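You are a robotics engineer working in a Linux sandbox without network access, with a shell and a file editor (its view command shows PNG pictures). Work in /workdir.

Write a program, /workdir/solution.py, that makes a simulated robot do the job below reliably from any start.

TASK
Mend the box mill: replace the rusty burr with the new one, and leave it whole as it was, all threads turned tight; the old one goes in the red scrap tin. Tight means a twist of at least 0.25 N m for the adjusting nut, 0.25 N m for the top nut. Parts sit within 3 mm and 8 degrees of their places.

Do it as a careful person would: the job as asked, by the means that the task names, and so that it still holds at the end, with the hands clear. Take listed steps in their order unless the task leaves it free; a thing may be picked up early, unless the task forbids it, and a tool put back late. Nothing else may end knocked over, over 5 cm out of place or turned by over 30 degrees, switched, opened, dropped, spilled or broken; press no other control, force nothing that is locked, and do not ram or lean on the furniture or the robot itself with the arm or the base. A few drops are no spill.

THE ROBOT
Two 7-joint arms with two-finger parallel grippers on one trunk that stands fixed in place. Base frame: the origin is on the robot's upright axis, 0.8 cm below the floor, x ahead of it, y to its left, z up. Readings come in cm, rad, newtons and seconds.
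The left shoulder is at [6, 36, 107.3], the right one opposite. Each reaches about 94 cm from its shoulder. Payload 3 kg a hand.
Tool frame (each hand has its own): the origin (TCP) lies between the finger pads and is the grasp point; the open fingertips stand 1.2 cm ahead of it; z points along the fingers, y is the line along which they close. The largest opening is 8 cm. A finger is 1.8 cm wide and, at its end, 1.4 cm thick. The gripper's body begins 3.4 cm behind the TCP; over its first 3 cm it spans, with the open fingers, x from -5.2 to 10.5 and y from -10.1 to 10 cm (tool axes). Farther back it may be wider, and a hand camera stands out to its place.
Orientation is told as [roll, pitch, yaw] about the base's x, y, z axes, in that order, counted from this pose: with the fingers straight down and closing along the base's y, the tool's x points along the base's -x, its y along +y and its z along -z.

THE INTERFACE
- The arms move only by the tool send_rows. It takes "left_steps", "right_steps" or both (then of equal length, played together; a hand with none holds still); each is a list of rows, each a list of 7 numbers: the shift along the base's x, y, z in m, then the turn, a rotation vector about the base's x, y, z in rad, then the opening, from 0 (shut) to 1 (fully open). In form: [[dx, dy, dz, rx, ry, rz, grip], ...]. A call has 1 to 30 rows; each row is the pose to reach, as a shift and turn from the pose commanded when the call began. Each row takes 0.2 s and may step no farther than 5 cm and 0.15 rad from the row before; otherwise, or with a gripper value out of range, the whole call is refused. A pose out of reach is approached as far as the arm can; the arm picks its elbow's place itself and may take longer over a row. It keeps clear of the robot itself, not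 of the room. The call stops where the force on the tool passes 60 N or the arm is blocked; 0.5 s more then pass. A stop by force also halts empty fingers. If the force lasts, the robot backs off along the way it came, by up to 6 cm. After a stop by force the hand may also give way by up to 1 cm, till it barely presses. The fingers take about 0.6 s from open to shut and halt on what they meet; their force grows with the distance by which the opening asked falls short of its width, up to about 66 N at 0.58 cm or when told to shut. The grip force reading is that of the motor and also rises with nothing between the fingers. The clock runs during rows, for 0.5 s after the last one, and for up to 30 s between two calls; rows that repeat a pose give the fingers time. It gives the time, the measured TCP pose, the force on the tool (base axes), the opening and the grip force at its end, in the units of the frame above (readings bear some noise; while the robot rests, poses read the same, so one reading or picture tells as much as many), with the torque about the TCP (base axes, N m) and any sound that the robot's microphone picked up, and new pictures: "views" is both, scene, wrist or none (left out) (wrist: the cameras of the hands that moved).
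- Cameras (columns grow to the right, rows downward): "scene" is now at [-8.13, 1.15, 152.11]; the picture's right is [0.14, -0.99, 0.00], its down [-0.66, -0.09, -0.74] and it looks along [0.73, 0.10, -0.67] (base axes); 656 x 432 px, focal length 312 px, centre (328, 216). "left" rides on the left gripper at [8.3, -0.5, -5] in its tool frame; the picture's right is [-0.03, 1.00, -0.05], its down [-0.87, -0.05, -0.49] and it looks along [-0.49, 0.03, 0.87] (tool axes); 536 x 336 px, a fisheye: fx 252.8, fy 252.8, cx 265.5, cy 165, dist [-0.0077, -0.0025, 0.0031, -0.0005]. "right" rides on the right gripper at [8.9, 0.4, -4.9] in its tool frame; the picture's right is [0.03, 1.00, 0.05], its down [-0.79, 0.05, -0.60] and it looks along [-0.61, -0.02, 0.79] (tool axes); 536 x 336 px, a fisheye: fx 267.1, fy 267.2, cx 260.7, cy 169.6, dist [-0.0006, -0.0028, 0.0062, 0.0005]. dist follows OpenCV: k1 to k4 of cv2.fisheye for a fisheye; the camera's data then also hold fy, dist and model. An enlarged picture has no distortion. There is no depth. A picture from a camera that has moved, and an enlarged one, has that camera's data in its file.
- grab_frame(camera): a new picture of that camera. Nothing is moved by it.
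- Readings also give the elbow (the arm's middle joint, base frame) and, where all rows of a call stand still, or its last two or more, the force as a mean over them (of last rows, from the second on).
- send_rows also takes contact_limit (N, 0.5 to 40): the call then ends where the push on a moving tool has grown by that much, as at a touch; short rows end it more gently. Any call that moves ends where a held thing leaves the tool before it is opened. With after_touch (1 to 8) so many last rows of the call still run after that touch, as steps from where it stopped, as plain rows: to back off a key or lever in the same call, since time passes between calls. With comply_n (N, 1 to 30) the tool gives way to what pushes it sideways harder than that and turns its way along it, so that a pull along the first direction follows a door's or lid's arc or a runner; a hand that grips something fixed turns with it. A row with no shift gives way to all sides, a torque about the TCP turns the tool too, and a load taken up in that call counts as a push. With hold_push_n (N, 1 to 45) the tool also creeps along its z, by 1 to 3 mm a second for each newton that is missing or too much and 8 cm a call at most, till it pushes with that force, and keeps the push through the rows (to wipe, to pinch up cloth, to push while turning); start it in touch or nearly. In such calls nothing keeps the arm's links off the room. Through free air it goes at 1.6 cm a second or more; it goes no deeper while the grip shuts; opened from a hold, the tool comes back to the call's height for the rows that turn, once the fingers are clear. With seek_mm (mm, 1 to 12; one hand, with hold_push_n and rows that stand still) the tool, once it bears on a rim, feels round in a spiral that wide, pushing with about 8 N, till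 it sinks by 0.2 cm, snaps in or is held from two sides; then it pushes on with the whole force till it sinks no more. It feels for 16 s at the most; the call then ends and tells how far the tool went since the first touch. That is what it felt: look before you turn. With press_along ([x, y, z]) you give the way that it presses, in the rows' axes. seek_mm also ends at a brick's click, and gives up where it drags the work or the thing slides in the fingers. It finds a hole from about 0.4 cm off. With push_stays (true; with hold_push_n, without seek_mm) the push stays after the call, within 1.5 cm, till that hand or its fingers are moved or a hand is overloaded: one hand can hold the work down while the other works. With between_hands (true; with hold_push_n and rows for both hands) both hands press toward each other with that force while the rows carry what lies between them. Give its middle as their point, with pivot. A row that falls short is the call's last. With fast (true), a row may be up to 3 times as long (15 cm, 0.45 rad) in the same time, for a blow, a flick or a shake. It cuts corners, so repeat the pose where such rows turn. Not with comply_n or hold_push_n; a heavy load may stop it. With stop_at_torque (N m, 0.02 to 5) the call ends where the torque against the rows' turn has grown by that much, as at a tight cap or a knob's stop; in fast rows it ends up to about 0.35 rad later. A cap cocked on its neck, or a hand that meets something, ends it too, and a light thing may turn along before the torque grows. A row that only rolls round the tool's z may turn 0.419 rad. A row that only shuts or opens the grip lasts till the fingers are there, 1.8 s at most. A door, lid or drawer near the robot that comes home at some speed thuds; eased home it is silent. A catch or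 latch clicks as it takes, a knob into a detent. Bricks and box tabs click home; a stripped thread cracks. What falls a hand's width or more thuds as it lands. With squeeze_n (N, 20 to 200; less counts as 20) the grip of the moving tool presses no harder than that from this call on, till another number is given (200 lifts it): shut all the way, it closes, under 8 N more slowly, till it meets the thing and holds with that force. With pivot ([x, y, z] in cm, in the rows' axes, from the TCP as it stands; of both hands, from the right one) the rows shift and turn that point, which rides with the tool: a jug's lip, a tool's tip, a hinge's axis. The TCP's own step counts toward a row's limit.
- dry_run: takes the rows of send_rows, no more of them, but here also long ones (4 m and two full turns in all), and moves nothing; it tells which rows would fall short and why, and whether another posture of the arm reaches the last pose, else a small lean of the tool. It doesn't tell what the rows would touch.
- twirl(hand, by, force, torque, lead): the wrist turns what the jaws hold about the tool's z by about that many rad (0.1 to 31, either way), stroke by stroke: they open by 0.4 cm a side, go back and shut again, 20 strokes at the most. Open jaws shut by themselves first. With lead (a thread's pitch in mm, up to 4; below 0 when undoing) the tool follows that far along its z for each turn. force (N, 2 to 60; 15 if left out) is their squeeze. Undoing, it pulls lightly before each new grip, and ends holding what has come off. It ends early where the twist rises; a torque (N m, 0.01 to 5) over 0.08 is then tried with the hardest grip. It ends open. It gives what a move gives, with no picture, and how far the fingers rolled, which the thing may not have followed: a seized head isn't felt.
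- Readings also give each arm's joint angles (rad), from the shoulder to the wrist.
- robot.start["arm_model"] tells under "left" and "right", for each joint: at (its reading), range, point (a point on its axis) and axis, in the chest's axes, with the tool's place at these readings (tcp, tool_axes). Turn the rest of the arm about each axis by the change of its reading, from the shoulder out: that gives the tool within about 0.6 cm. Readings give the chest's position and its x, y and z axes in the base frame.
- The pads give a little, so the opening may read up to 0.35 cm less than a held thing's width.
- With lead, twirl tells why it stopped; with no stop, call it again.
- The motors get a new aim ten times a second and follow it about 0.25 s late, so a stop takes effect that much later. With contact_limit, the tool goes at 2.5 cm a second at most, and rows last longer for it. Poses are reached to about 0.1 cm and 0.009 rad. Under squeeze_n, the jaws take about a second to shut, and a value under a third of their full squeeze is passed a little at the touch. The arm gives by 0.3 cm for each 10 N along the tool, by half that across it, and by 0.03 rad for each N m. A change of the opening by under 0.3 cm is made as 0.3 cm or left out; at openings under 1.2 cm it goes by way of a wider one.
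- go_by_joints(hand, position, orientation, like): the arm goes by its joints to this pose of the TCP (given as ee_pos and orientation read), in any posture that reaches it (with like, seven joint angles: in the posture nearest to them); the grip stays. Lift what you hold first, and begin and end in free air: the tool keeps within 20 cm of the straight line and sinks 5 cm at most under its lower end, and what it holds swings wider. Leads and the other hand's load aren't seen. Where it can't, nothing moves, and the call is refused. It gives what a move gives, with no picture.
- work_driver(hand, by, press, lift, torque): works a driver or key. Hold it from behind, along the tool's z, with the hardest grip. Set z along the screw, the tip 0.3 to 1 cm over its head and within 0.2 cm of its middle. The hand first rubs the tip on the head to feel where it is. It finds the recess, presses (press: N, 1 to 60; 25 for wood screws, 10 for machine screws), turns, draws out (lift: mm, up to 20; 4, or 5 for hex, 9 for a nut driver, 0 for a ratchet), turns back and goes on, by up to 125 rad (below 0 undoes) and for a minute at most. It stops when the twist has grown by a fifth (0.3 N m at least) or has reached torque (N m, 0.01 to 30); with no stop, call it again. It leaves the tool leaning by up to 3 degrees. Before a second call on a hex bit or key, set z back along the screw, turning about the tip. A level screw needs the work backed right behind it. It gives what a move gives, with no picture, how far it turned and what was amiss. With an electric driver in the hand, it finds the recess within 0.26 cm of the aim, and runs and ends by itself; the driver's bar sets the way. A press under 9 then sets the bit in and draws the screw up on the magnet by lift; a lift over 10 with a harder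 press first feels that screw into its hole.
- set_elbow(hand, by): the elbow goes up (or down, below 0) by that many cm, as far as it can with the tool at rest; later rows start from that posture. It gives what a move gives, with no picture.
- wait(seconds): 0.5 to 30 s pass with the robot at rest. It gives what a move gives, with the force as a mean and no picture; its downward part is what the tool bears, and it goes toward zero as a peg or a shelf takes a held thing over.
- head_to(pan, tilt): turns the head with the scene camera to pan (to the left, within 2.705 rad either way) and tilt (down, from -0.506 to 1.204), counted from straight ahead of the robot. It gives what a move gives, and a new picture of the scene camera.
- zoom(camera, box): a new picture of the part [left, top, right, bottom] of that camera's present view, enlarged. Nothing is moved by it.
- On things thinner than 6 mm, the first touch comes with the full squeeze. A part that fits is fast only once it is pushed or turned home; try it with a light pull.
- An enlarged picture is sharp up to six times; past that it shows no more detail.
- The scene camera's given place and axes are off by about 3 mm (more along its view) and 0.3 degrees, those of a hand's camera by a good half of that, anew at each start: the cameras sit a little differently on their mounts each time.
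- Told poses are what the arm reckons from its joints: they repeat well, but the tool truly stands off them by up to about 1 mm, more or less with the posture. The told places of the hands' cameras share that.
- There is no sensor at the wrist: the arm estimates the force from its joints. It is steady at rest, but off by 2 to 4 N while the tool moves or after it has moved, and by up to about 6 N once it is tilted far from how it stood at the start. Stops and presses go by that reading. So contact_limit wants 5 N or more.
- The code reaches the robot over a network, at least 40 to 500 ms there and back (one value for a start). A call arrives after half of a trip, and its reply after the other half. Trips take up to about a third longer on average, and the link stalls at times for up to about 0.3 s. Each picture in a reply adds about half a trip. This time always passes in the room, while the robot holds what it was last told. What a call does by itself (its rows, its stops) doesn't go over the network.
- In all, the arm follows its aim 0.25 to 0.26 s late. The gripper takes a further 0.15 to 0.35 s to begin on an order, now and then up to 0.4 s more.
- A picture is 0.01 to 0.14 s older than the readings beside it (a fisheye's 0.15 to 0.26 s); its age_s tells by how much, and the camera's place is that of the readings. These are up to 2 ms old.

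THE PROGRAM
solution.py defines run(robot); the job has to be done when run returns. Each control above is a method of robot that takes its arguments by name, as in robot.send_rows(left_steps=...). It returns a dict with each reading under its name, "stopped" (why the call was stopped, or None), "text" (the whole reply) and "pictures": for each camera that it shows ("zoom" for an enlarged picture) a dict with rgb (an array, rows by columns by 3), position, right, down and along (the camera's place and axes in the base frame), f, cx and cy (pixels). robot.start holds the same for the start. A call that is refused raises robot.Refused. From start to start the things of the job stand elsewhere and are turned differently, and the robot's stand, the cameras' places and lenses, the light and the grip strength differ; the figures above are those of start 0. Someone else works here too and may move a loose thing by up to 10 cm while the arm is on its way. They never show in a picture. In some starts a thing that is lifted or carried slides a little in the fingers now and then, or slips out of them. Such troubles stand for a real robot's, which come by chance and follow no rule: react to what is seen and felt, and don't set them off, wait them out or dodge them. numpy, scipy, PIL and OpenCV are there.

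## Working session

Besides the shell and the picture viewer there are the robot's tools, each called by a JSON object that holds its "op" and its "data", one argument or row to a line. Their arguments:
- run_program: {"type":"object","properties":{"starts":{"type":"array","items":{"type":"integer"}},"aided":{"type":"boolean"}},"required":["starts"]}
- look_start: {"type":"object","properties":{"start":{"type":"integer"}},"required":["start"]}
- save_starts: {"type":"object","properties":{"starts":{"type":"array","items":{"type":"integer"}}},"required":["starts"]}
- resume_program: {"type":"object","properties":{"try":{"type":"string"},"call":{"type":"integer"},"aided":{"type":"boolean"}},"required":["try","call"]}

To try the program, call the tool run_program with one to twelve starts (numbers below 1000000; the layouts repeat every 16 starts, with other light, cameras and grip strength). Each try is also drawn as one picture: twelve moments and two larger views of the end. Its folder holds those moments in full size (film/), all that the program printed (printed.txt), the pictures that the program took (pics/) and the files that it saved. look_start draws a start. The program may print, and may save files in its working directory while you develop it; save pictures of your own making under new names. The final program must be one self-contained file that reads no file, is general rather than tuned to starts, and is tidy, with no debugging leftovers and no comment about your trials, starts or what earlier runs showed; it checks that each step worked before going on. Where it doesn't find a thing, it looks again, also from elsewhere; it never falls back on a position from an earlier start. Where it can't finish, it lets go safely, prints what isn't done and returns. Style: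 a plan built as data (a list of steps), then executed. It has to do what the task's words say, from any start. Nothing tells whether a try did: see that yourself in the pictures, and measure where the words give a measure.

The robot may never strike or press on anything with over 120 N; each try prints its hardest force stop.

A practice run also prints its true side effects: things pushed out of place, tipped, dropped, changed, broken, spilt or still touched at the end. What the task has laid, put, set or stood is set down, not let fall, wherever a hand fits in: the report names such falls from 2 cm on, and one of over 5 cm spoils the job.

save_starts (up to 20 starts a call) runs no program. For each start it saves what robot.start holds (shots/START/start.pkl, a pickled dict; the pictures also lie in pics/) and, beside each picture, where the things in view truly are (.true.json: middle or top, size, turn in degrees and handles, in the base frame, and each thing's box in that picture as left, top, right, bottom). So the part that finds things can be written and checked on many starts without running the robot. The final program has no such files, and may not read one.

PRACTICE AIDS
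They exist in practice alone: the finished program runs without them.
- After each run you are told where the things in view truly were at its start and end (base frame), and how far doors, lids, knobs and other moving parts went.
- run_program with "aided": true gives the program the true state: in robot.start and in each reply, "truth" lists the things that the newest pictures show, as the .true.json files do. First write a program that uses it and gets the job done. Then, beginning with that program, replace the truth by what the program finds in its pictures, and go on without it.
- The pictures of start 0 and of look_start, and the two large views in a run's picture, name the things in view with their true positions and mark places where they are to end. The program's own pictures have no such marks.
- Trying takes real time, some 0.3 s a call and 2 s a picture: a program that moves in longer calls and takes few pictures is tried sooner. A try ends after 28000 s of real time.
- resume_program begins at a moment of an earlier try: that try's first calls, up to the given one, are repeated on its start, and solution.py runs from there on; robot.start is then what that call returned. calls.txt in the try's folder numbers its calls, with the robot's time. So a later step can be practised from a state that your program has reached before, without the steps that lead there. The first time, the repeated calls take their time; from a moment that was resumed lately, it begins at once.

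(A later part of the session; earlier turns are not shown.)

```bash
cd /workdir && cat dev/src/55_handling.py dev/src/70_plan.py dev/src/90_dev.py
```

```text
# ---------------------------------------------------------------- taking up and laying down

class Handling(Bench):
    """Taking parts from the board and laying them down on it."""

    def __init__(self, robot):
        super().__init__(robot)
        self.spots_tried = []

    def grasp(self, pose, hold, turn, lean):
        """The stance for a hold on a part, with the hand turned that far from the part's yaw."""
        point, yaw = pose.out([hold.x, 0, hold.z]), pose.yaw + turn
        if pose.upright:
            point, lean = point + GRIP_HEIGHT * pose.axes[:, 2], lean + pose.axes[:, 2] @ heading(yaw)
        point[2] = max(point[2], self.under(point)[2] + GRIP_HEIGHT + min(abs(lean), 0.2))
        return self.arm.wound(stance(point, yaw, lean))

    def gape(self, hold, room=1.3):
        return hold.width * self.mill.scale + room

    def best_grasp(self, part):
        """The easiest of the ways to take a part from the board; if it can be, one that gets it ready."""
        obstacles, ways = self.obstacles(part), []
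        for hold, turn, lean, ready in part.ways_to_take():
            hand = self.grasp(part.pose, hold, turn, lean)
            ease = self.arm.ease(hand, self.gape(hold, 2.2), obstacles)
            if ease > -0.8:
                ways.append((min(ease, 2.0) + 3 * (ready and ease > 0.4) - 0.6 * abs(lean)
                             - 0.1 * abs(hand[3] - self.arm.aim[3]), hold, turn, lean, ready))
        if not ways:
            raise Trouble(f"the hand cannot get at the {part.name}")
        log("grasp " + part.name, None, *max(ways)) #DEV
        return max(ways)[1:]

    def holding(self, part, point, yaw):
        """The stance, at a yaw of the hand, in which the held part stands on a point as upright as can be."""
        up = FINGERS_DOWN @ part.pose.axes[:, 2]
        hand = stance(point, yaw, np.clip(-np.arctan2(up[0], up[2]), BACK_LEAN, part.hold.steepest))
        pose = part.pose.carried_by(tool_frame(hand))
        foot = at_height(pose.origin, pose.out(part.corners)[:, 2].min())
        return self.arm.wound(hand + stance(point - foot, 0))

    def grips(self, part):
        return abs(self.arm.read("width") - part.hold.width * self.mill.scale) < 0.35

    def shut_on(self, part, hand):
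        """Go down to a stance round a part, shut the fingers, and note how it sits in them."""
        if self.arm.feel(hand, pace=0.4) > 0.3:
            raise Trouble(f"the hand met something over the {part.name}")
        self.arm.jaws(0)
        if not self.grips(part):
            raise Trouble(f"the fingers did not close on the {part.name}")
        self.note_held(part)

    def note_held(self, part):
        part.place, part.pose = "hand", part.pose.seen_from(self.arm.frame)
        part.pose.origin[1] -= part.pose.out([part.hold.x, 0, part.hold.z])[1]

    def let_go(self, part, place):
        """Open the fingers round a part that stands on something, and rise clear of it."""
        part.pose, part.place = self.pose_of(part), place
        self.arm.jaws(self.gape(part.hold))
        self.arm.go(self.risen())

    def laying(self, part, spot):
        """The stance in which the held part lies in a pose on the board."""
        turn = 0.0 if part.round else wrap(self.arm.aim[3] - self.pose_of(part).yaw)
        return self.holding(part, spot.origin, spot.yaw + turn)

    def spot_among(self, part, obstacles, margin):
        """A bare place on the board and a yaw, where a part can be laid and later taken again."""
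        low = obstacles[obstacles[:, 2] < self.board.middle[2] + 5, :2]
        nearest, bare = cKDTree(low), colour_map(self.overview, self.board, "board")
        footprint = part.corners[::4] * [1, 1, 0]
        spots = []
        for point in self.board.grid(1.5):
            behind = (point - self.board.middle) @ heading(self.board.yaw)
            if nearest.query(point[:2])[0] < margin + 2:
                continue
            for wrist in np.arange(-3.1, 1.71, 0.6 if part.round else 0.3):
                yaw = self.arm.yaw_for(point, wrist)
                pose = Pose(point, posed(yaw), self.mill.scale)
                inset = self.board.inset(pose.out(footprint)).min()
                if inset > 1.5:
                    spots.append((0.1 * span(point - self.mill.origin) + 0.25 * max(0.0, behind)
                                  + 0.15 * abs(yaw - self.arm.aim[3]) + 0.4 * max(0.0, 6 - inset), pose))
        for _, pose in sorted(spots, key=lambda item: item[0]):
            foot, hands = pose.out(footprint), [self.grasp(pose, part.holds[0], 0, part.lean)]
            if part.place == "hand":
                hands.append(self.laying(part, pose))
            if (all(self.arm.spare_reach(hand) > margin for hand in hands)
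                    and nearest.query(foot[:, :2])[0].min() > margin + 1
                    and sample(bare, project(self.overview, foot)).mean() > 0.7
                    and all(self.arm.ease(hand, self.gape(part.hold, 2.2), obstacles) > margin for hand in hands)):
                return pose
        return None

    def free_spot(self, part):
        """A place for a part; if it can be, one that leaves room for the long parts still to come."""
        waiting = [other for other in self.parts.values() if other.place == "mill" and not other.round]
        for margin, others in ((1.4, waiting[::-1]), (0.6, waiting[::-1]), (0.6, [])):
            obstacles = np.vstack([self.obstacles(part), *self.spots_tried[-2:]])
            for other in others + [part]:
                pose = self.spot_among(other, obstacles, margin)
                if pose is None:
                    break
                if other is part:
                    return pose
                fingers = pose.out([[other.hold.x, side, 0] for side in (-2.5, 2.5)])
                obstacles = np.vstack([obstacles, posts(other.shape, pose), fingers])
        self.spots_tried.clear()
        raise Trouble(f"there is no room on the board for the {part.name}")

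    def set_down(self, part, hand, place):
        """Lower the held part to a stance in which it stands, and let go of it."""
        self.spots_tried.append(posts(part.shape, part.pose.carried_by(tool_frame(hand))))
        self.travel(raised(hand, 2))
        short = self.arm.feel(raised(hand, -1.0))
        log("set down " + part.name, None, short - 1.0) #DEV
        if not 0.2 < short < 1.35 + 0.4 * len(self.spots_tried):
            raise Trouble(f"the {part.name} did not come down where it should")
        self.let_go(part, place)
        self.spots_tried.clear()

    def lay_aside(self, part):
        self.set_down(part, self.laying(part, self.free_spot(part)), "board")
        if not part.pose.upright:
            part.place = "unknown"

    def pick_up(self, part):
        """Take a part from the board. Tells whether it is held as the mill needs it."""
        arm = self.arm
        for _ in range(2):
            if part.place == "unknown":
                self.search(part)
            part.hold, turn, lean, ready = self.best_grasp(part)
            arm.opening = 8.0
            self.travel(raised(self.grasp(part.pose, part.hold, turn, lean), 7))
            middle = part.pose.out(part.middle)
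            ways = [posed(yaw) @ part.pose.axes for yaw in ([0] if part.round else [0, -0.06, 0.06])]
            pose = self.fit_on_board(part, arm.look(middle, part.radius + 2), middle, 1.5, ways)
            if pose:
                part.pose = pose
                break
            part.place = "unknown"
        arm.jaws(self.gape(part.hold, 2.2))
        hand = self.grasp(part.pose, part.hold, turn, lean)
        arm.feel(raised(hand, 4), pace=0.5)
        self.shut_on(part, hand)
        arm.go(raised(arm.aim, 3))
        return ready and part.hold is part.holds[0]

    def fetch(self, part):
        """Take a part from the board as the mill needs it, by way of a bare place if it lies awkwardly."""
        for _ in range(4):
            if part.place == "hand":
                self.lay_aside(part)
            if self.pick_up(part):
                return
        raise Trouble(f"the {part.name} cannot be taken in the right way")


# ---------------------------------------------------------------- the plan

PLAN = [
    ("find and measure the mill", Job.find_mill),
    ("find the scrap tin and the new burr", Job.find_spares),
    ("feel the height of the board", Job.touch_board),
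    ("bring the mill within reach", Job.bring_near),
    ("note how the handle and the bridge lie", Job.note_directions),
    ("take off the top nut", Job.remove, "top nut"),
    ("take off the handle", Job.remove, "handle"),
    ("take off the adjusting nut", Job.remove, "adjusting nut"),
    ("take off the bridge", Job.remove, "bridge"),
    ("put the rusty burr in the scrap tin", Job.scrap, "rusty burr"),
    ("put in the new burr", Job.put_on, "new burr"),
    ("put on the bridge", Job.put_on, "bridge"),
    ("put on the adjusting nut", Job.put_on, "adjusting nut"),
    ("tighten the adjusting nut", Job.tighten, "adjusting nut"),
    ("put on the handle", Job.put_on, "handle"),
    ("point the handle as it was", Job.aim_handle),
    ("put on the top nut", Job.put_on, "top nut"),
    ("tighten the top nut", Job.tighten, "top nut"),
    ("see that the mill stands as it did", Job.turn_mill_back),
    ("see that the rusty burr is still in the tin", Job.scrap, "rusty burr"),
    ("let go and take the hand away", Job.stand_clear),
]
ATTEMPTS = 7


def carry_out(job, title, action, *arguments):
    """Do one step, trying again after trouble. Tells whether it got done."""
    for attempt in range(ATTEMPTS):
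        try:
            if attempt:
                job.recover()
            log("== " + title) #DEV
            action(job, *arguments)
            return True
        except (Trouble, job.robot.Refused) as trouble:
            print(f"{title}: {trouble}")
            log(f"TROUBLE {trouble} / {title}") #DEV
    return False


def run(robot):
    job = Job(robot)
    DEV["job"] = job #DEV
    for index, step in enumerate(PLAN):
        if not carry_out(job, *step):
            carry_out(job, *PLAN[-1])
            print("Not done:", "; ".join(title for title, *_ in PLAN[index:]))
            return
    print("The mill is mended.")

# ---- development logging
import pickle, time, traceback
DEV = {"truth": {}, "events": [], "zooms": 0, "t": 0.0, "lines": [], "calls": 0}
NAMES = {"handle": "box mill handle", "bridge": "mill bridge", "mill": "wooden box mill", "tin": "red scrap tin"}
np.set_printoptions(precision=2, suppress=True, linewidth=220)


def fmt(v):
    if isinstance(v, (bool, np.bool_, str)) or v is None: return str(v)
    return str(np.round(np.asarray(v, float), 2))


def log(tag, fit=None, *extra):
    job = DEV.get("job"); text = f"[{DEV['calls']} t{DEV['t']:.0f} z{DEV['zooms']}] {tag}"
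    name = next((n for n in ("top nut", "handle", "adjusting nut", "bridge", "rusty burr", "new burr", "tin", "mill") if tag.endswith(n)), None)
    t = DEV["truth"].get(NAMES.get(name, name))
    if fit is not None:
        p = fit.pose
        mid = job.parts[name].middle if name in job.parts else np.array([0, -0.42, 7.8])
        text += f" sup {fit.support:.2f} yaw {np.degrees(p.yaw):.1f} tilt {np.degrees(np.arccos(min(1, p.axes[2, 2]))):.1f}"
        if t: text += f" err {fmt(p.out(mid) - t['centre'])} true yaw {t['yaw']} tilt {t['tilt']}"
        else: text += f" at {fmt(p.origin)}"
    elif t and not tag.startswith("=="): text += f" true {t['centre']} {t['foot_top_z']} tilt {t['tilt']}"
    text += " | " + " ".join(fmt(v) for v in extra)
    DEV["lines"].append(text)
    if job and job.arm and job.mill:
        pk = lambda p: p and (p.origin.copy(), p.axes.copy(), p.scale)
        DEV["events"].append(dict(tag=tag, zoom=DEV["zooms"], call=DEV["calls"], truth=dict(DEV["truth"]), fit=fit and pk(fit.pose), mill=pk(job.mill),
            parts={n: (p.place, pk(p.pose)) for n, p in job.parts.items()}, tin=pk(job.tin), board=(job.board.middle, job.board.yaw, job.board.half),
            extra={n: (tuple(p.hold), p.yaw_on_mill, p.turns) for n, p in job.parts.items()}, first_yaw=job.first_yaw, arm=job.arm.name, aim=job.arm.aim.copy(), error=job.arm.camera_error.copy(),
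            reply={k: v for k, v in job.arm.reply.items() if k not in ("pictures", "truth", "arm_model")}))


class Spy:
    def __init__(self, robot):
        self.robot, self.start, self.Refused = robot, robot.start, robot.Refused
        self.note(robot.start)

    def note(self, reply):
        for t in reply.get("truth") or []:
            if "centre" in t and "size" in t: DEV["truth"][t["name"]] = t

    def __getattr__(self, name):
        def call(**k):
            reply = getattr(self.robot, name)(**k); self.note(reply); DEV["calls"] += 1
            DEV["zooms"] += name == "zoom"; DEV["t"] = reply.get("t", DEV["t"])
            if name == "send_rows":
                h = "left" if "left_steps" in k else "right"; rows = k[h + "_steps"]; r = lambda key: reply[h + "_" + key]
                arm = [a for a in DEV["job"].arms if a.name == h][0]
                goal = arm.aim[:3] + np.array(rows[-1][:3]) * 100
                extra = [l for l in reply["text"].split("\n") if not l.startswith(("left", "right", "chest", "head pan", "t:"))]
                DEV["lines"].append(f"    {DEV['calls']} t{reply['t']:.1f} n{len(rows)} p{r('ee_pos')} d{fmt(np.array(r('ee_pos')) - goal)} o{r('orientation')} F{r('wrist_force')} Tz{r('wrist_torque')[2]} w{r('width')} q7 {r('joint angles')[6]} e{np.round(r('elbow')).astype(int)} "
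                    + str({a: b for a, b in k.items() if not a.endswith('steps')}) + (" STOP " if reply["stopped"] else " ") + " ".join(extra)[:260])
            return reply
        return call


plain_run = run


def run(robot):
    began, cpu = time.time(), time.process_time()
    try:
        plain_run(Spy(robot))
    except Exception:
        print(traceback.format_exc()[-900:])
    print(f"t {DEV['t']:.0f} calls {DEV['calls']} zooms {DEV['zooms']} real {time.time() - began:.0f} cpu {time.process_time() - cpu:.0f}")
    open("log.txt", "w").write("\n".join(DEV["lines"]) + "\n")
    pickle.dump(DEV["events"], open("events.pkl", "wb"))
```

```bash
cd /workdir && cat dev/src/60_job.py
```

```text
# ---------------------------------------------------------------- the work on the mill

TURN, STROKE = 2 * np.pi, 5.2
RUNNING_GRIP = 140
UNDO, DO_UP = 1, -1
FINAL_TWIST, LEAST_TWIST = 0.55, 0.3
FEWEST_TURNS, MOST_TURNS = 5.0, 8.5
HANDLE_LEAD = 0.05


class Job(Handling):
    """The steps of the repair. Each may be called again after trouble, and goes on from there."""

    def over_mill(self, yaw, lean):
        """Hover over the mill and bring its pose up to date. Gives the picture."""
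        self.arm.opening = 0 if self.things(["hand"]) else 8.0
        hover = stance(at_height(self.mill.origin, self.travel_height), yaw, lean)
        self.travel(self.arm.within_reach(self.arm.wound(hover)))
        return self.sight_mill()

    def mill_yaw(self, part):
        """The hand's yaw for working on a part in the mill."""
        middle, half = self.arm.yaw_for(self.mill.origin, np.mean(WRIST_RANGE)), np.ptp(WRIST_RANGE) / 2
        if part.round:
            return self.arm.yaw_for(self.mill.origin, -3.0) if part.lean else middle
        return middle + np.clip(wrap(self.mill.yaw + part.yaw_on_mill - middle), -half, half)

    def nut_stance(self, nut, end, lift=0.0):
        """The stance on a nut as far down its thread as it has been turned, from end -1 to 1 of a stroke."""
        left = max(0.0, THREAD_LENGTH * self.mill.scale - THREAD_PITCH * max(0.0, nut.turns))
        point = self.on_axis(nut.seat).origin + (left + GRIP_HEIGHT + lift) * UP
        return stance(point, self.mill_yaw(nut) + end * STROKE / 2)

    def go_to_nut(self, nut):
        self.over_mill(self.mill_yaw(nut), 0.0)
        self.arm.opening = self.gape(nut.hold, 2.0)
        self.travel(self.nut_stance(nut, 0))

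    def regrip_nut(self, nut, hand, hard):
        self.arm.regrip(hand, self.gape(nut.hold), 200 if hard else RUNNING_GRIP / nut.hold.width)
        if not self.grips(nut):
            raise Trouble(f"the fingers did not close on the {nut.name}")

    def wrench(self, nut, way, count):
        """Turn a nut a little with the hardest grip, bearing down so that the mill stays put.

        Each count takes the nut at another angle. Gives the twists felt on the way.
        """
        arm, twists = self.arm, []
        self.regrip_nut(nut, self.nut_stance(nut, 0.11 * way * (count - 3), 0.2), hard=True)
        arm.play(line(arm.aim, raised(arm.aim, -0.35), 0.15, 0.1))
        while len(twists) < 7 and (way == UNDO or sum(twists[-2:]) < 2 * FINAL_TWIST):
            arm.play(line(arm.aim, arm.aim + [0, 0, 0, 0.05 * way, 0], 1, 0.03))
            twists.append(-way * arm.read("wrist_torque")[2])
            nut.turns -= 0.05 * way / TURN
        log("twists", None, twists, nut.turns, arm.read("gripper_force"), arm.read("width"), [DEV["truth"].get(n, {}).get("yaw", 0) for n in (nut.name, "box mill handle")]) #DEV
        return np.array(twists)

    def loosen(self, nut):
        """Break a tight nut loose without dragging the mill round."""
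        for count in range(6):
            twists = self.wrench(nut, UNDO, count)
            if self.follow_mill() > 0.2:
                raise Trouble(f"the mill turns along with the {nut.name}")
            if twists.mean() < 0.15:
                return

    def unscrew(self, nut):
        """Turn a nut off its thread, and end holding it just over the thread."""
        arm, nut.turns = self.arm, THREAD_LENGTH * self.mill.scale / THREAD_PITCH
        self.go_to_nut(nut)
        self.loosen(nut)
        for stroke in range(13):
            self.regrip_nut(nut, self.nut_stance(nut, -1), hard=stroke == 0 or stroke >= 7)
            nut.turns -= STROKE / TURN
            arm.play(line(arm.aim, self.nut_stance(nut, 1), 1, 0.4))
            if stroke >= 7:
                arm.play(line(arm.aim, raised(arm.aim, 0.5), 0.15, 0.1))
                log("pull " + nut.name, None, arm.read("wrist_force")[2]) #DEV
                if arm.read("wrist_force")[2] > -5:
                    nut.pose = self.on_axis(nut.seat + THREAD_LENGTH + 0.5 / self.mill.scale)
                    return self.note_held(nut)
                arm.play(line(arm.aim, raised(arm.aim, -0.5), 0.15, 0.1))
        raise Trouble(f"the {nut.name} does not come off its thread")

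    def sight_handle(self):
        """Bring up to date how the handle points and droops on the spindle."""
        handle, fits = self.parts["handle"], []
        pic = self.over_mill(self.mill_yaw(handle), 0.0)
        for droop in (0.0, 0.12):
            guess = Pose(self.on_axis(handle.seat + droop).origin, posed(0, droop), self.mill.scale)
            yaws = handle.pose.yaw + np.arange(-0.8, 0.81, 0.03)
            guess.axes = posed(best_yaw(HANDLE, guess, [pic], yaws, self.screens(handle)), droop)
            fits.append(self.fit_on_mill(handle, pic, guess))
        fit = max(fits, key=lambda item: item.support)
        if fit.support < 0.28:
            raise Trouble("the handle is not to be seen on the mill")
        handle.pose = fit.pose

    def grip_in_mill(self, part):
        """Shut the fingers on a loose part that sits on the spindle."""
        arm = self.arm
        if part.shape is HANDLE:
            self.sight_handle()
        else:
            self.over_mill(self.mill_yaw(part), part.lean)
            part.pose = Pose(self.on_axis(part.seat).origin, posed(self.mill_yaw(part)), self.mill.scale)
        hand = self.grasp(part.pose, part.hold, 0, part.lean)
        if part.shape is HANDLE and arm.ease(hand, 0, np.empty((0, 3))) < 0.5:
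            hand = self.grasp(part.pose, part.hold, np.pi, part.lean)
        arm.opening = self.gape(part.hold)
        arm.go(arm.within_reach(raised(hand, self.travel_height - hand[2])))
        self.shut_on(part, hand)

    def take_off(self, part):
        """Lift a part off the spindle, if it is on it, and end holding it."""
        arm, place = self.arm, part.place
        if place not in ("mill", "spindle"):
            return
        part.place = "unknown" if place == "spindle" else place
        (self.unscrew if part.threaded else self.grip_in_mill)(part)
        gripped = arm.aim
        if part.shape is HANDLE:
            arm.feel(self.holding(part, self.pose_of(part).out(0.65 * UP) - 0.4 * UP, arm.aim[3]), 9, 0.15)
        short = arm.slide(self.on_axis(SPINDLE_TOP).origin[2] + 1 - self.pose_of(part).origin[2])
        if short > 0.5 or not self.mill_stands():
            arm.feel(gripped)
            self.let_go(part, "mill")
            raise Trouble(f"the {part.name} sticks on the spindle")

    def thread_on(self, part):
        """Lower the held part over the spindle until it rests, and let go of it."""
        arm, part.turns = self.arm, 0.0
        rest = part.seat + THREAD_LENGTH * part.threaded

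        def at(height, extra):
            return self.holding(part, self.mill.out(height * UP) + extra * UP, self.mill_yaw(part))

        for attempt in range(3):
            self.over_mill(*at(SPINDLE_TOP, 0)[3:])
            arm.feel(at(SPINDLE_TOP, 1.2), pace=0.5)
            self.sight_in_hand(part, 0.0 if attempt else 0.45)
            arm.go(at(SPINDLE_TOP, 0.6))
            short = arm.feel(at(SPINDLE_TOP, -0.7), pace=0.15)
            log("entry " + part.name, None, short) #DEV
            if short > 0.48 and attempt:
                arm.play([arm.aim] * 2, hold_push_n=6, seek_mm=4, press_along=[0, 0, -1])
                arm.aim, arm.commanded_axes = arm.measured, arm.frame.axes
                short = arm.aim[2] - at(SPINDLE_TOP, -0.7)[2]
            if short <= 0.48:
                sink = arm.aim[2] - at(rest, 0)[2]
                if sink > 1.5:
                    arm.slide(1 - sink)
                short = arm.feel(raised(arm.aim, at(rest, -0.4)[2] - arm.aim[2]), pace=0.15)
                log("rest " + part.name, None, short - 0.4) #DEV
                if short < (1.0 if part.shape is BURR else 0.75):
                    return self.let_go(part, "mill")
            if arm.slide(at(SPINDLE_TOP, 1.2)[2] - arm.aim[2]) > 0.5:
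                break
        raise Trouble(f"the {part.name} does not go down the spindle")

    def run_down(self, nut):
        """Run a nut down with a light grip, until the twist rises or its thread must be at an end."""
        arm, free = self.arm, True
        while free and nut.turns < MOST_TURNS:
            self.regrip_nut(nut, self.nut_stance(nut, 1, 0.2), hard=False)
            quick = nut.turns + STROKE / TURN < FEWEST_TURNS
            if nut.turns == 0 or not quick:
                arm.play(line(arm.aim, raised(arm.aim, -0.25), 0.15, 0.1))
            begin, end = arm.aim, arm.aim - stance(THREAD_PITCH * STROKE / TURN * UP, STROKE)
            limit = 0.5 if quick else float(np.clip(0.3 - arm.read("wrist_torque")[2], 0.15, 0.5))
            free = arm.play(line(begin, end, 1, 0.4 if quick else 0.175), stop_at_torque=limit)
            nut.turns += max(0.0, begin[3] - arm.aim[3]) / TURN

    def carry_mill(self, wrist, lean, nearer, turn):
        """Lift the mill a little by its top nut, and set it down nearer to the robot and turned."""
        arm, nut = self.arm, self.parts["top nut"]
        yaw = arm.yaw_for(self.mill.origin, wrist)
        self.over_mill(yaw, lean)
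        hand = self.grasp(self.on_axis(nut.seat + 0.2), nut.hold, yaw - self.mill.yaw, lean)
        arm.opening = 6.0
        self.travel(hand)
        arm.jaws(0)
        if not self.grips(nut):
            raise Trouble("the fingers did not close on the top nut")
        shift = nearer * heading(bearing(arm.shoulder - self.mill.origin))
        goal = hand + stance(shift, turn)
        arm.play(line(hand, raised(hand, 1), 0.2, 1) + line(raised(hand, 1), raised(goal, 1), 0.4, 0.04))
        arm.play(line(arm.aim, goal, 0.15, 0.04))
        arm.jaws(6)
        arm.go(self.risen())
        self.move_mill(self.mill.moved([*shift, 0, 0, turn, 0]))
        self.over_mill(yaw, lean)

    def recover(self):
        """After trouble: note what has left the fingers, let go of what cannot be lifted, and rise."""
        arm = self.arm
        if arm is None:
            return
        held = next((part for part in self.parts.values() if part.place == "hand"), None)
        if held and arm.read("width") < held.hold.width * self.mill.scale - 0.5:
            held.pose = self.pose_of(held)
            held.place = "spindle" if span(held.pose.origin - self.mill.origin) < 1 else "unknown"
            held = None
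        if not held and arm.opening == 0:
            arm.jaws(min(8.0, arm.read("width") + 1.3))
        if arm.feel(self.risen(), 10, 0.5) > 0.5 and held:
            self.let_go(held, "spindle")

    # Steps of the plan.

    def find_spares(self):
        self.search_tin()
        self.search(self.parts["new burr"])

    def touch_board(self):
        """Feel the board's height with the fingertips; it settles the mill's size, too."""
        arm, spot = self.arm, self.free_spot(self.parts["top nut"])
        hand = arm.wound(stance(spot.origin + FINGERTIP * UP, spot.yaw))
        arm.opening = 2.0
        self.spots_tried.append(spot.origin)
        self.travel(raised(hand, 1.5))
        if not 0.3 < arm.feel(raised(hand, -1.2), pace=0.15) < 2.1:
            raise Trouble("the board is not felt where it was seen")
        level = arm.measured[2] - FINGERTIP
        arm.go(raised(arm.aim, 3))
        self.spots_tried.clear()
        self.move_mill(Pose(at_height(self.mill.origin, level), self.mill.axes, self.mill.scale))
        self.fit_survey(0.004)

    def bring_near(self):
        """If the mill stands too far for the upright hand, set it a little nearer."""
        spare = self.arm.spare_reach(stance(self.mill.out(17 * UP), 0))
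        if spare < 2:
            self.carry_mill(-3.1, 0.4, min(3.5 - spare, 4.0), 0.0)
            if self.arm.spare_reach(stance(self.mill.out(17 * UP), 0)) < 1:
                raise Trouble("the mill still stands too far away")

    def note_directions(self):
        """Note which way the handle and the bridge lie, so that they go back the same way."""
        handle, bridge = self.parts["handle"], self.parts["bridge"]
        handle.yaw_on_mill = handle.pose.yaw - self.mill.yaw
        self.sight_handle()
        handle.yaw_on_mill = handle.pose.yaw - self.mill.yaw + HANDLE_LEAD
        middle = self.arm.yaw_for(self.mill.origin, np.mean(WRIST_RANGE))
        bridge.yaw_on_mill = np.pi * (abs(wrap(self.mill.yaw - middle)) > np.pi / 2)

    def remove(self, name):
        part = self.parts[name]
        self.take_off(part)
        if part.place == "hand":
            self.lay_aside(part)
        if part.place == "unknown":
            self.search(part)

    def scrap(self, name):
        part = self.parts[name]
        self.take_off(part)
        if part.place == "unknown":
            self.search(part)
        if part.place == "board" and not part.pose.upright and self.in_tin(part.pose.out(part.middle), 1):
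            part.place = "tin"
        elif part.place == "board":
            self.fetch(part)
        if part.place == "hand":
            self.search_tin()
            floor, obstacles = self.under(self.tin.origin), self.obstacles(part)
            obstacles = obstacles[obstacles[:, 2] > floor[2] + TIN_TOP]
            hands = [self.holding(part, floor, self.arm.yaw_for(floor, wrist)) for wrist in np.arange(-3, 1.6, 0.2)]
            self.set_down(part, max(hands, key=lambda hand: min(2.5, self.arm.ease(hand, 4, obstacles))), "tin")
        self.search_tin()
        log("tin", None, self.tin.origin, part.pose.origin) #DEV
        if not self.in_tin(part.pose.out(part.middle), 1):
            part.place = "unknown"
            raise Trouble(f"the {name} is not in the tin")

    def put_on(self, name):
        part = self.parts[name]
        self.take_off(part)
        self.fetch(part)
        self.thread_on(part)
        if part.shape is BRIDGE:
            fit = self.fit_on_mill(part, self.over_mill(self.mill_yaw(part), 0.0), part.pose)
            if fit.support < 0.35 or fit.pose.origin[2] > self.on_axis(part.seat).origin[2] + 0.3:
                raise Trouble("the bridge does not sit on its pins")

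    def tighten(self, name):
        """Run a nut down its thread and wrench it until it holds the twist, or the mill turns along."""
        arm, nut = self.arm, self.parts[name]
        self.go_to_nut(nut)
        twist, count = 0.0, 0
        while count < 7 and twist < FINAL_TWIST - 0.04 * (count - 1):
            if count == 0:
                self.run_down(nut)
                self.follow_mill()
            twists = self.wrench(nut, DO_UP, count)
            dragged = self.follow_mill() < -0.07
            if count or dragged or twists.mean() > 0.12 or nut.turns >= MOST_TURNS:
                twist, count = max(twist, twists[-2:].mean()), count + 1
            if dragged:
                break
        arm.jaws(self.gape(nut.hold))
        arm.go(self.risen())
        nut.pose = self.on_axis(nut.seat)
        fit = self.fit_on_mill(nut, self.over_mill(arm.aim[3], 0.0), nut.pose)
        seen, proud = fit.support > 0.35, fit.pose.origin[2] - nut.pose.origin[2] > 0.35
        if proud if seen else twist < LEAST_TWIST:
            nut.turns = 2.0
            raise Trouble(f"the {name} has not come down on its seat")
        print(f"The {name} took a twist of {twist:.2f} N m" + (", and may not be tight." if twist < LEAST_TWIST else "."))

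    def aim_handle(self):
        """Swing the loose handle to where the top nut, dragging it a little, will leave it as it was."""
        handle = self.parts["handle"]
        if handle.place != "mill":
            self.put_on("handle")
        for allowed in (0.04, 0.05, 0.07):
            self.sight_handle()
            if abs(wrap(self.mill.yaw + handle.yaw_on_mill - handle.pose.yaw)) < allowed:
                return
            self.grip_in_mill(handle)
            turn, hand = wrap(self.mill.yaw + handle.yaw_on_mill - self.pose_of(handle).yaw), self.arm.aim
            self.arm.play([stance(self.mill.origin + posed(angle) @ (hand[:3] - self.mill.origin),
                                  hand[3] + angle, hand[4]) for angle in np.linspace(0, turn, 12)])
            self.let_go(handle, "mill")
        raise Trouble("the handle does not point as it did")

    def turn_mill_back(self):
        """If the mill has turned far along with its nuts, set it as it stood."""
        turn = wrap(self.first_yaw - self.mill.yaw)
        if abs(turn) > 0.26:
            self.carry_mill(np.mean(WRIST_RANGE), 0.0, 0.0, np.clip(turn, -0.55, 0.55))
        if abs(wrap(self.first_yaw - self.mill.yaw)) > 0.26:
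            raise Trouble("the mill still stands turned")

    def stand_clear(self):
        """Put down whatever is still held, and take the hand away."""
        self.recover()
        for part in self.parts.values():
            if part.place == "hand":
                self.lay_aside(part)
        if self.arm:
            self.arm.withdraw()
```

```bash
cd /workdir && awk '/^\[174 t441 z26\] == put in/,/^\[236 /' runs/024_start0/log.txt | cut -c1-420
```

```text
[174 t441 z26] == put in the new burr | 
[174 t441 z26] grasp new burr true [59.4, 5.3, 79.8] [78.0, 81.5] tilt 0 | 0.53 [0.  1.9 1.5 1. ] 1.77 1.0 False
    175 t445.6 n20 p[59.22, 5.35, 99.88] d[-0.08  0.03 -0.04] o[0.0, 1.0, -1.375] F[0.8, -0.7, 1.7] Tz-0.05 w7.96 q7 -0.717 e[ 27  16 123] {} 
    176 t450.8 n23 p[59.27, 5.31, 88.41] d[-0.03 -0.01 -0.06] o[-0.002, 1.0, -1.377] F[-0.5, -1.1, 1.2] Tz-0.17 w7.96 q7 -0.62 e[ 28  15 118] {'contact_limit': 10} 
[177 t451 z27] on board new burr sup 0.80 yaw -180.0 tilt 0.0 err [-0.04 -0.05 -0.06] true yaw 20.0 tilt 0 | 0.92 [0.8]
    178 t452.9 n2 p[59.27, 5.3, 88.43] d[-0.03 -0.02 -0.04] o[-0.002, 1.0, -1.377] F[-0.4, -1.2, 1.1] Tz-0.16 w3.78 q7 -0.62 e[ 28  15 118] {'squeeze_n': 200} 
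    179 t454.9 n7 p[59.35, 5.29, 85.38] d[-0.01  0.04 -0.08] o[-0.002, 1.0, -1.377] F[-0.7, -1.6, 3.8] Tz-0.1 w3.78 q7 -0.6 e[ 29  14 117] {'contact_limit': 7} 
    180 t457.5 n10 p[59.35, 5.29, 81.42] d[-0.01  0.04 -0.04] o[-0.002, 1.0, -1.377] F[-1.0, -0.5, 2.2] Tz-0.03 w3.78 q7 -0.579 e[ 29  14 114] {'contact_limit': 7} 
    181 t458.9 n2 p[59.35, 5.29, 81.42] d[-0.01  0.04 -0.04] o[-0.002, 1.0, -1.379] F[-1.0, -0.3, 2.4] Tz-0.01 w1.61 q7 -0.579 e[ 29  14 114] {'squeeze_n': 200} 
    182 t459.9 n2 p[59.35, 5.2, 84.49] d[-0.01 -0.05  0.03] o[-0.002, 0.998, -1.377] F[-0.7, -0.9, -0.4] Tz-0.2 w1.61 q7 -0.595 e[ 29  14 116] {} 
    183 t462.9 n25 p[61.01, 9.82, 99.85] d[ -8.18 -20.28  -0.07] o[-0.005, 1.002, -0.951] F[-0.6, -1.2, 0.0] Tz-0.07 w1.61 q7 -0.609 e[ 33  18 110] {} 
    184 t463.7 n16 p[60.96, 9.94, 99.86] d[ -8.23 -20.16  -0.06] o[-0.002, 1.002, -0.934] F[-0.5, -1.4, 0.8] Tz-0.1 w1.61 q7 -0.59 e[ 33  18 111] {} 
    185 t464.6 n16 p[60.99, 10.31, 99.83] d[ -8.2  -19.79  -0.09] o[0.0, 1.0, -0.91] F[-2.4, -0.8, 0.1] Tz-0.18 w1.61 q7 -0.593 e[ 33  18 112] {} 
[185 t465 z27] TROUBLE the left arm did not get where it was sent / put in the new burr true [61.0, 10.3, 98.2] [96.4, 99.9] tilt 0 | 
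    186 t465.5 n1 p[60.97, 10.35, 99.89] d[-0.02  0.04 -0.03] o[-0.002, 1.0, -0.91] F[-1.4, -2.1, 1.8] Tz-0.19 w1.61 q7 -0.59 e[ 33  18 113] {'contact_limit': 10} 
[186 t466 z27] == put in the new burr | 
    187 t470.5 n18 p[53.56, 39.03, 99.87] d[-0.   -0.05 -0.05] o[-0.004, 0.996, -3.037] F[0.1, 2.3, 2.4] Tz-0.35 w1.61 q7 -0.527 e[  7  42 139] {} 
    188 t476.9 n30 p[53.61, 39.02, 86.08] d[ 0.05 -0.06  1.16] o[-0.002, 0.996, -3.037] F[-0.2, 1.3, 1.1] Tz-0.21 w1.61 q7 -1.293 e[ 10  66 120] {'contact_limit': 10} 
    189 t477.9 n6 p[53.74, 38.97, 85.9] d[ 0.18 -0.11  2.48] o[-0.004, 0.996, -3.037] F[0.6, 2.7, 0.9] Tz-0.38 w1.59 q7 -1.332 e[ 10  66 119] {'contact_limit': 10} 
[189 t478 z27] TROUBLE the hand met something on its way down / put in the new burr true [53.7, 39.0, 84.2] [82.5, 86.0] tilt 0 | 
    190 t484.3 n29 p[53.68, 38.96, 99.86] d[-0.06 -0.01 -0.06] o[-0.004, 0.996, -3.039] F[-0.1, 1.4, 0.0] Tz-0.27 w1.59 q7 -1.518 e[  3  63 126] {'contact_limit': 10} 
[190 t484 z27] == put in the new burr | 
    191 t490.6 n30 p[64.94, 37.46, 99.91] d[-4.84  0.71 -0.01] o[0.003, 0.991, -0.288] F[1.2, -1.8, 0.2] Tz-0.02 w1.59 q7 0.002 e[ 38  37 113] {} 
    192 t491.3 n12 p[64.94, 37.46, 99.87] d[-5.94  0.87 -0.05] o[0.002, 0.991, -0.272] F[0.3, -1.6, -0.9] Tz-0.02 w1.59 q7 0.002 e[ 38  37 113] {} 
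    193 t492.1 n12 p[64.86, 37.41, 99.81] d[-6.02  0.82 -0.11] o[0.002, 0.993, -0.255] F[1.6, -0.5, -1.0] Tz0.07 w1.59 q7 0.019 e[ 38  36 113] {} 
[193 t492 z27] TROUBLE the left arm did not get where it was sent / put in the new burr true [64.9, 37.4, 98.1] [96.4, 99.9] tilt 0 | 
    194 t492.9 n1 p[64.87, 37.44, 99.92] d[ 0.01  0.03 -0.  ] o[0.002, 0.991, -0.255] F[0.9, -0.8, -0.2] Tz-0.01 w1.59 q7 0.014 e[ 38  36 113] {'contact_limit': 10} 
[194 t493 z27] == put in the new burr | 
    195 t494.6 n13 p[64.83, 37.52, 99.91] d[-3.34 -4.63 -0.01] o[0.007, 0.984, -0.225] F[1.2, -0.8, -0.9] Tz-0.02 w1.59 q7 0.054 e[ 38  37 113] {} 
    196 t495.4 n12 p[64.72, 37.68, 99.89] d[-3.45 -4.47 -0.03] o[0.007, 0.984, -0.19] F[0.8, -2.2, -1.3] Tz-0.11 w1.59 q7 0.086 e[ 38  37 112] {} 
    197 t496.5 n12 p[64.61, 37.82, 99.88] d[-3.56 -4.33 -0.04] o[-0.005, 0.979, -0.134] F[0.9, -1.7, -0.7] Tz-0.05 w1.59 q7 0.14 e[ 38  37 112] {} 
[197 t496 z27] TROUBLE the left arm did not get where it was sent / put in the new burr true [64.7, 37.8, 98.2] [96.4, 100.0] tilt 1 | 
    198 t497.3 n1 p[64.6, 37.84, 99.95] d[-0.01  0.02  0.03] o[-0.003, 0.981, -0.133] F[0.1, -2.1, -0.4] Tz-0.11 w1.59 q7 0.133 e[ 38  37 112] {'contact_limit': 10} 
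[198 t497 z27] == put in the new burr | 
    199 t501.9 n17 p[53.56, 39.1, 99.93] d[0.03 0.07 0.01] o[0.002, 1.005, 1.768] F[1.1, 0.9, -1.5] Tz-0.15 w1.59 q7 1.77 e[  5  67 117] {} 
    200 t508.4 n30 p[53.6, 39.05, 84.93] d[0.07 0.02 0.01] o[0.0, 0.998, 1.764] F[1.8, -0.2, 0.0] Tz-0.08 w1.59 q7 1.6 e[  9  68 112] {'contact_limit': 10} 
    201 t509.6 n3 p[53.6, 39.07, 83.44] d[0.07 0.04 0.02] o[0.0, 0.998, 1.764] F[3.3, -0.6, -0.6] Tz-0.28 w1.59 q7 1.581 e[  9  68 112] {'contact_limit': 10} 
    202 t512.8 n15 p[53.61, 39.03, 81.42] d[0.08 0.   1.  ] o[0.0, 0.998, 1.764] F[3.1, -0.8, -0.3] Tz-0.16 w1.59 q7 1.553 e[ 10  68 111] {'contact_limit': 7} STOP stopped in row 13 (left hand): the force on the tool changed by as much as was asked; the commanded pose now lies on the row's line, as far along as the tool got
    203 t513.9 n5 p[53.61, 39.04, 81.42] d[0.08 0.01 1.  ] o[0.0, 0.998, 1.764] F[2.9, -1.0, -0.1] Tz-0.17 w1.59 q7 1.553 e[ 10  68 111] {'contact_limit': 7} STOP stopped in row 3 (left hand): the force on the tool changed by as much as was asked; the commanded pose now lies on the row's line, as far along as the tool got
[203 t514 z27] set down new burr true [53.6, 39.1, 79.8] [78.0, 81.5] tilt 0 | 0.0
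    204 t515.3 n2 p[53.61, 39.04, 81.42] d[0.08 0.01 0.  ] o[0.0, 0.998, 1.764] F[2.8, -1.5, -0.4] Tz-0.16 w2.9 q7 1.553 e[ 10  68 111] {'squeeze_n': 200} 
    205 t517.5 n8 p[53.52, 39.03, 99.91] d[-0.01  0.   -0.01] o[0.0, 0.997, 1.765] F[3.0, -0.1, 0.0] Tz-0.39 w2.9 q7 1.747 e[  5  67 118] {} 
[205 t518 z27] grasp new burr true [53.6, 39.1, 79.8] [78.0, 81.5] tilt 0 | 4.59 [0.  1.9 1.5 1. ] 1.77 0.68 True
    206 t520.1 n5 p[53.62, 39.1, 99.93] d[0.02 0.02 0.01] o[0.002, 0.679, 1.766] F[1.4, 0.1, -0.7] Tz-0.19 w7.95 q7 1.759 e[  7  61 128] {} 
    207 t525.3 n23 p[53.66, 39.13, 88.38] d[ 0.06  0.05 -0.08] o[0.002, 0.681, 1.766] F[1.6, -0.5, 0.7] Tz-0.03 w7.95 q7 1.672 e[ 12  63 125] {'contact_limit': 10} 
[208 t525 z28] on board new burr sup 0.83 yaw -0.0 tilt 0.1 err [-0.07 -0.02 -0.06] true yaw -160.0 tilt 0 | 0.7 [0.83]
    209 t527.0 n2 p[53.66, 39.13, 88.39] d[ 0.06  0.05 -0.07] o[0.002, 0.681, 1.768] F[1.6, -0.5, 0.7] Tz-0.04 w3.81 q7 1.672 e[ 12  62 125] {'squeeze_n': 200} 
    210 t528.8 n6 p[53.56, 39.12, 85.38] d[ 0.02  0.04 -0.08] o[0.002, 0.681, 1.766] F[2.0, 0.1, 1.4] Tz-0.01 w3.81 q7 1.648 e[ 13  63 124] {'contact_limit': 7} 
    211 t531.4 n10 p[53.58, 39.13, 81.46] d[0.04 0.05 0.  ] o[0.002, 0.681, 1.766] F[2.2, 0.1, 0.3] Tz-0.12 w3.81 q7 1.618 e[ 15  63 123] {'contact_limit': 7} 
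    212 t532.8 n2 p[53.58, 39.14, 81.46] d[0.04 0.06 0.  ] o[0.002, 0.681, 1.766] F[2.3, 0.1, 0.2] Tz-0.11 w1.62 q7 1.618 e[ 15  63 123] {'squeeze_n': 200} 
    213 t533.8 n2 p[53.57, 39.11, 84.42] d[ 0.03  0.03 -0.04] o[0.003, 0.681, 1.768] F[1.4, -0.3, -0.5] Tz0.04 w1.62 q7 1.646 e[ 14  63 124] {} 
    214 t540.4 n30 p[59.47, 25.15, 99.96] d[0.01 0.09 0.04] o[0.0, 0.686, -1.452] F[-0.6, -1.3, 0.2] Tz-0.18 w1.62 q7 -0.436 e[ 31  48 124] {} 
    215 t544.0 n15 p[62.96, 16.92, 99.92] d[ 0.05  0.04 -0.  ] o[0.003, 0.686, 2.962] F[0.3, 1.2, 0.6] Tz-0.21 w1.59 q7 -1.953 e[ 26  59 118] {} 
[216 t544 z29] mill sup 0.85 yaw -72.5 tilt 0.0 err [-0.01 -0.01  0.05] true yaw -73.0 tilt 0 | 0.76
    217 t545.9 n2 p[62.9, 16.97, 99.31] d[ 0.03  0.04 -0.05] o[0.003, 0.686, 2.964] F[0.5, 1.1, 1.4] Tz-0.17 w1.59 q7 -1.944 e[ 26  59 118] {'contact_limit': 7} 
[218 t546 z30] in hand new burr sup 0.95 yaw 68.6 tilt 0.4 err [-0.06 -0.05 -0.08] true yaw -88.0 tilt 0 | [-0.06  0.01  0.06] 0.02 0.0
    219 t547.2 n2 p[62.91, 16.96, 98.76] d[ 0.04  0.03 -0.  ] o[0.003, 0.686, 2.964] F[-0.1, 1.8, 0.5] Tz-0.19 w1.59 q7 -1.937 e[ 26  59 118] {} 
    220 t549.6 n9 p[62.94, 16.96, 97.45] d[ 0.07  0.03 -0.01] o[0.003, 0.686, 2.964] F[1.3, 1.6, 0.9] Tz-0.2 w1.59 q7 -1.925 e[ 26  59 117] {'contact_limit': 7} 
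[220 t550 z30] entry new burr true [63.0, 16.9, 95.7] [94.0, 97.5] tilt 0 | 0.08
    221 t553.6 n17 p[62.92, 16.95, 90.77] d[ 0.05  0.02 -0.02] o[0.003, 0.686, 2.964] F[0.6, 1.0, 0.4] Tz-0.09 w1.59 q7 -1.854 e[ 28  59 115] {'contact_limit': 9} 
    222 t556.2 n10 p[62.92, 16.95, 89.85] d[0.05 0.02 0.46] o[0.003, 0.686, 2.964] F[1.7, -0.5, 1.1] Tz-0.04 w1.59 q7 -1.843 e[ 28  59 114] {'contact_limit': 7} STOP stopped in row 10 (left hand): the force on the tool changed by as much as was asked; the commanded pose now lies on the row's line, as far along as the tool got
    223 t557.7 n4 p[62.91, 16.94, 89.85] d[0.04 0.01 0.46] o[0.003, 0.686, 2.962] F[1.7, -0.2, 1.6] Tz-0.04 w1.59 q7 -1.841 e[ 28  59 114] {'contact_limit': 7} STOP stopped in row 4 (left hand): the force on the tool changed by as much as was asked; the commanded pose now lies on the row's line, as far along as the tool got
[223 t558 z30] rest new burr true [63.0, 16.9, 88.1] [86.3, 89.9] tilt 0 | 0.06
    224 t559.1 n2 p[62.91, 16.94, 89.85] d[0.04 0.01 0.  ] o[0.004, 0.686, 2.963] F[1.7, -0.3, 1.3] Tz-0.03 w2.89 q7 -1.841 e[ 28  59 114] {'squeeze_n': 200} 
    225 t560.7 n5 p[62.87, 17.01, 99.9] d[ 0.    0.08 -0.02] o[0.004, 0.686, 2.963] F[0.9, 1.2, 1.8] Tz-0.21 w2.89 q7 -1.95 e[ 26  59 118] {} 
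[225 t561 z30] == put on the bridge | 
[225 t561 z30] grasp bridge true [70.7, 1.3, 78.5] [78.0, 78.9] tilt 0 | 4.4 [2.95 0.   1.55 0.72] 0.0 0.0 True
    226 t565.0 n19 p[69.18, 4.2, 99.91] d[-2.81  5.85 -0.01] o[0.002, 0.215, -1.86] F[-0.4, -1.3, 1.1] Tz0.15 w8.0 q7 -0.834 e[ 37  36 116] {} 
    227 t565.8 n7 p[69.19, 4.24, 99.93] d[-2.8   5.89  0.01] o[0.005, 0.208, -1.852] F[-1.5, 0.0, 0.7] Tz0.06 w8.0 q7 -0.826 e[ 37  37 116] {} 
    228 t566.5 n7 p[69.25, 4.23, 99.89] d[-2.74  5.88 -0.03] o[0.005, 0.208, -1.843] F[-1.9, -0.3, 0.3] Tz0.04 w8.0 q7 -0.82 e[ 37  37 116] {} 
[228 t566 z30] TROUBLE the left arm did not get where it was sent / put on the bridge true [70.7, 1.3, 78.5] [78.0, 78.9] tilt 0 | 
    229 t567.5 n1 p[69.34, 4.42, 100.02] d[0.09 0.19 0.1 ] o[0.005, 0.208, -1.843] F[-2.1, -0.2, 1.2] Tz0.08 w8.0 q7 -0.822 e[ 37  37 116] {'contact_limit': 10} 
[229 t568 z30] == put on the bridge | 
[229 t568 z30] grasp bridge true [70.7, 1.3, 78.5] [78.0, 78.9] tilt 0 | 4.54 [2.95 0.   1.55 0.72] 0.0 0.0 True
    230 t568.7 n8 p[69.34, 4.42, 100.0] d[-2.65  6.07  0.08] o[0.005, 0.208, -1.843] F[-2.1, -0.1, 1.2] Tz0.06 w8.0 q7 -0.822 e[ 37  37 116] {} 
    231 t569.5 n7 p[69.34, 4.42, 100.0] d[-2.65  6.07  0.08] o[0.005, 0.208, -1.834] F[-1.8, 0.1, 1.7] Tz0.06 w8.0 q7 -0.815 e[ 37  37 116] {} 
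    232 t570.3 n6 p[69.42, 4.42, 100.02] d[-2.57  6.07  0.1 ] o[0.003, 0.199, -1.821] F[0.9, -0.5, 0.5] Tz0.1 w8.0 q7 -0.806 e[ 37  37 116] {} 
[232 t570 z30] TROUBLE the left arm did not get where it was sent / put on the bridge true [70.7, 1.3, 78.5] [78.0, 78.9] tilt 0 | 
    233 t571.1 n1 p[69.39, 4.44, 100.02] d[-0.03  0.02  0.  ] o[0.002, 0.201, -1.822] F[0.6, -1.6, 1.7] Tz0.1 w8.0 q7 -0.806 e[ 37  37 116] {'contact_limit': 10} 
[233 t571 z30] == put on the bridge | 
[233 t571 z30] grasp bridge true [70.7, 1.3, 78.5] [78.0, 78.9] tilt 0 | 4.55 [2.95 0.   1.55 0.72] 0.0 0.0 True
    234 t572.2 n7 p[69.39, 4.44, 100.02] d[-2.6   6.09  0.1 ] o[0.002, 0.201, -1.822] F[0.7, -1.6, 1.8] Tz0.1 w8.0 q7 -0.806 e[ 37  37 116] {} 
    235 t573.0 n6 p[69.4, 4.44, 100.01] d[-2.59  6.09  0.09] o[0.002, 0.201, -1.814] F[0.5, -1.5, 1.3] Tz0.06 w8.0 q7 -0.799 e[ 37  36 116] {} 
    236 t573.8 n6 p[69.52, 4.48, 100.05] d[-2.47  6.13  0.13] o[0.005, 0.192, -1.803] F[0.4, -1.0, 0.6] Tz0.08 w8.0 q7 -0.792 e[ 37  37 116] {} 
[236 t574 z30] TROUBLE the left arm did not get where it was sent / put on the bridge true [70.7, 1.3, 78.5] [78.0, 78.9] tilt 0 | 
```

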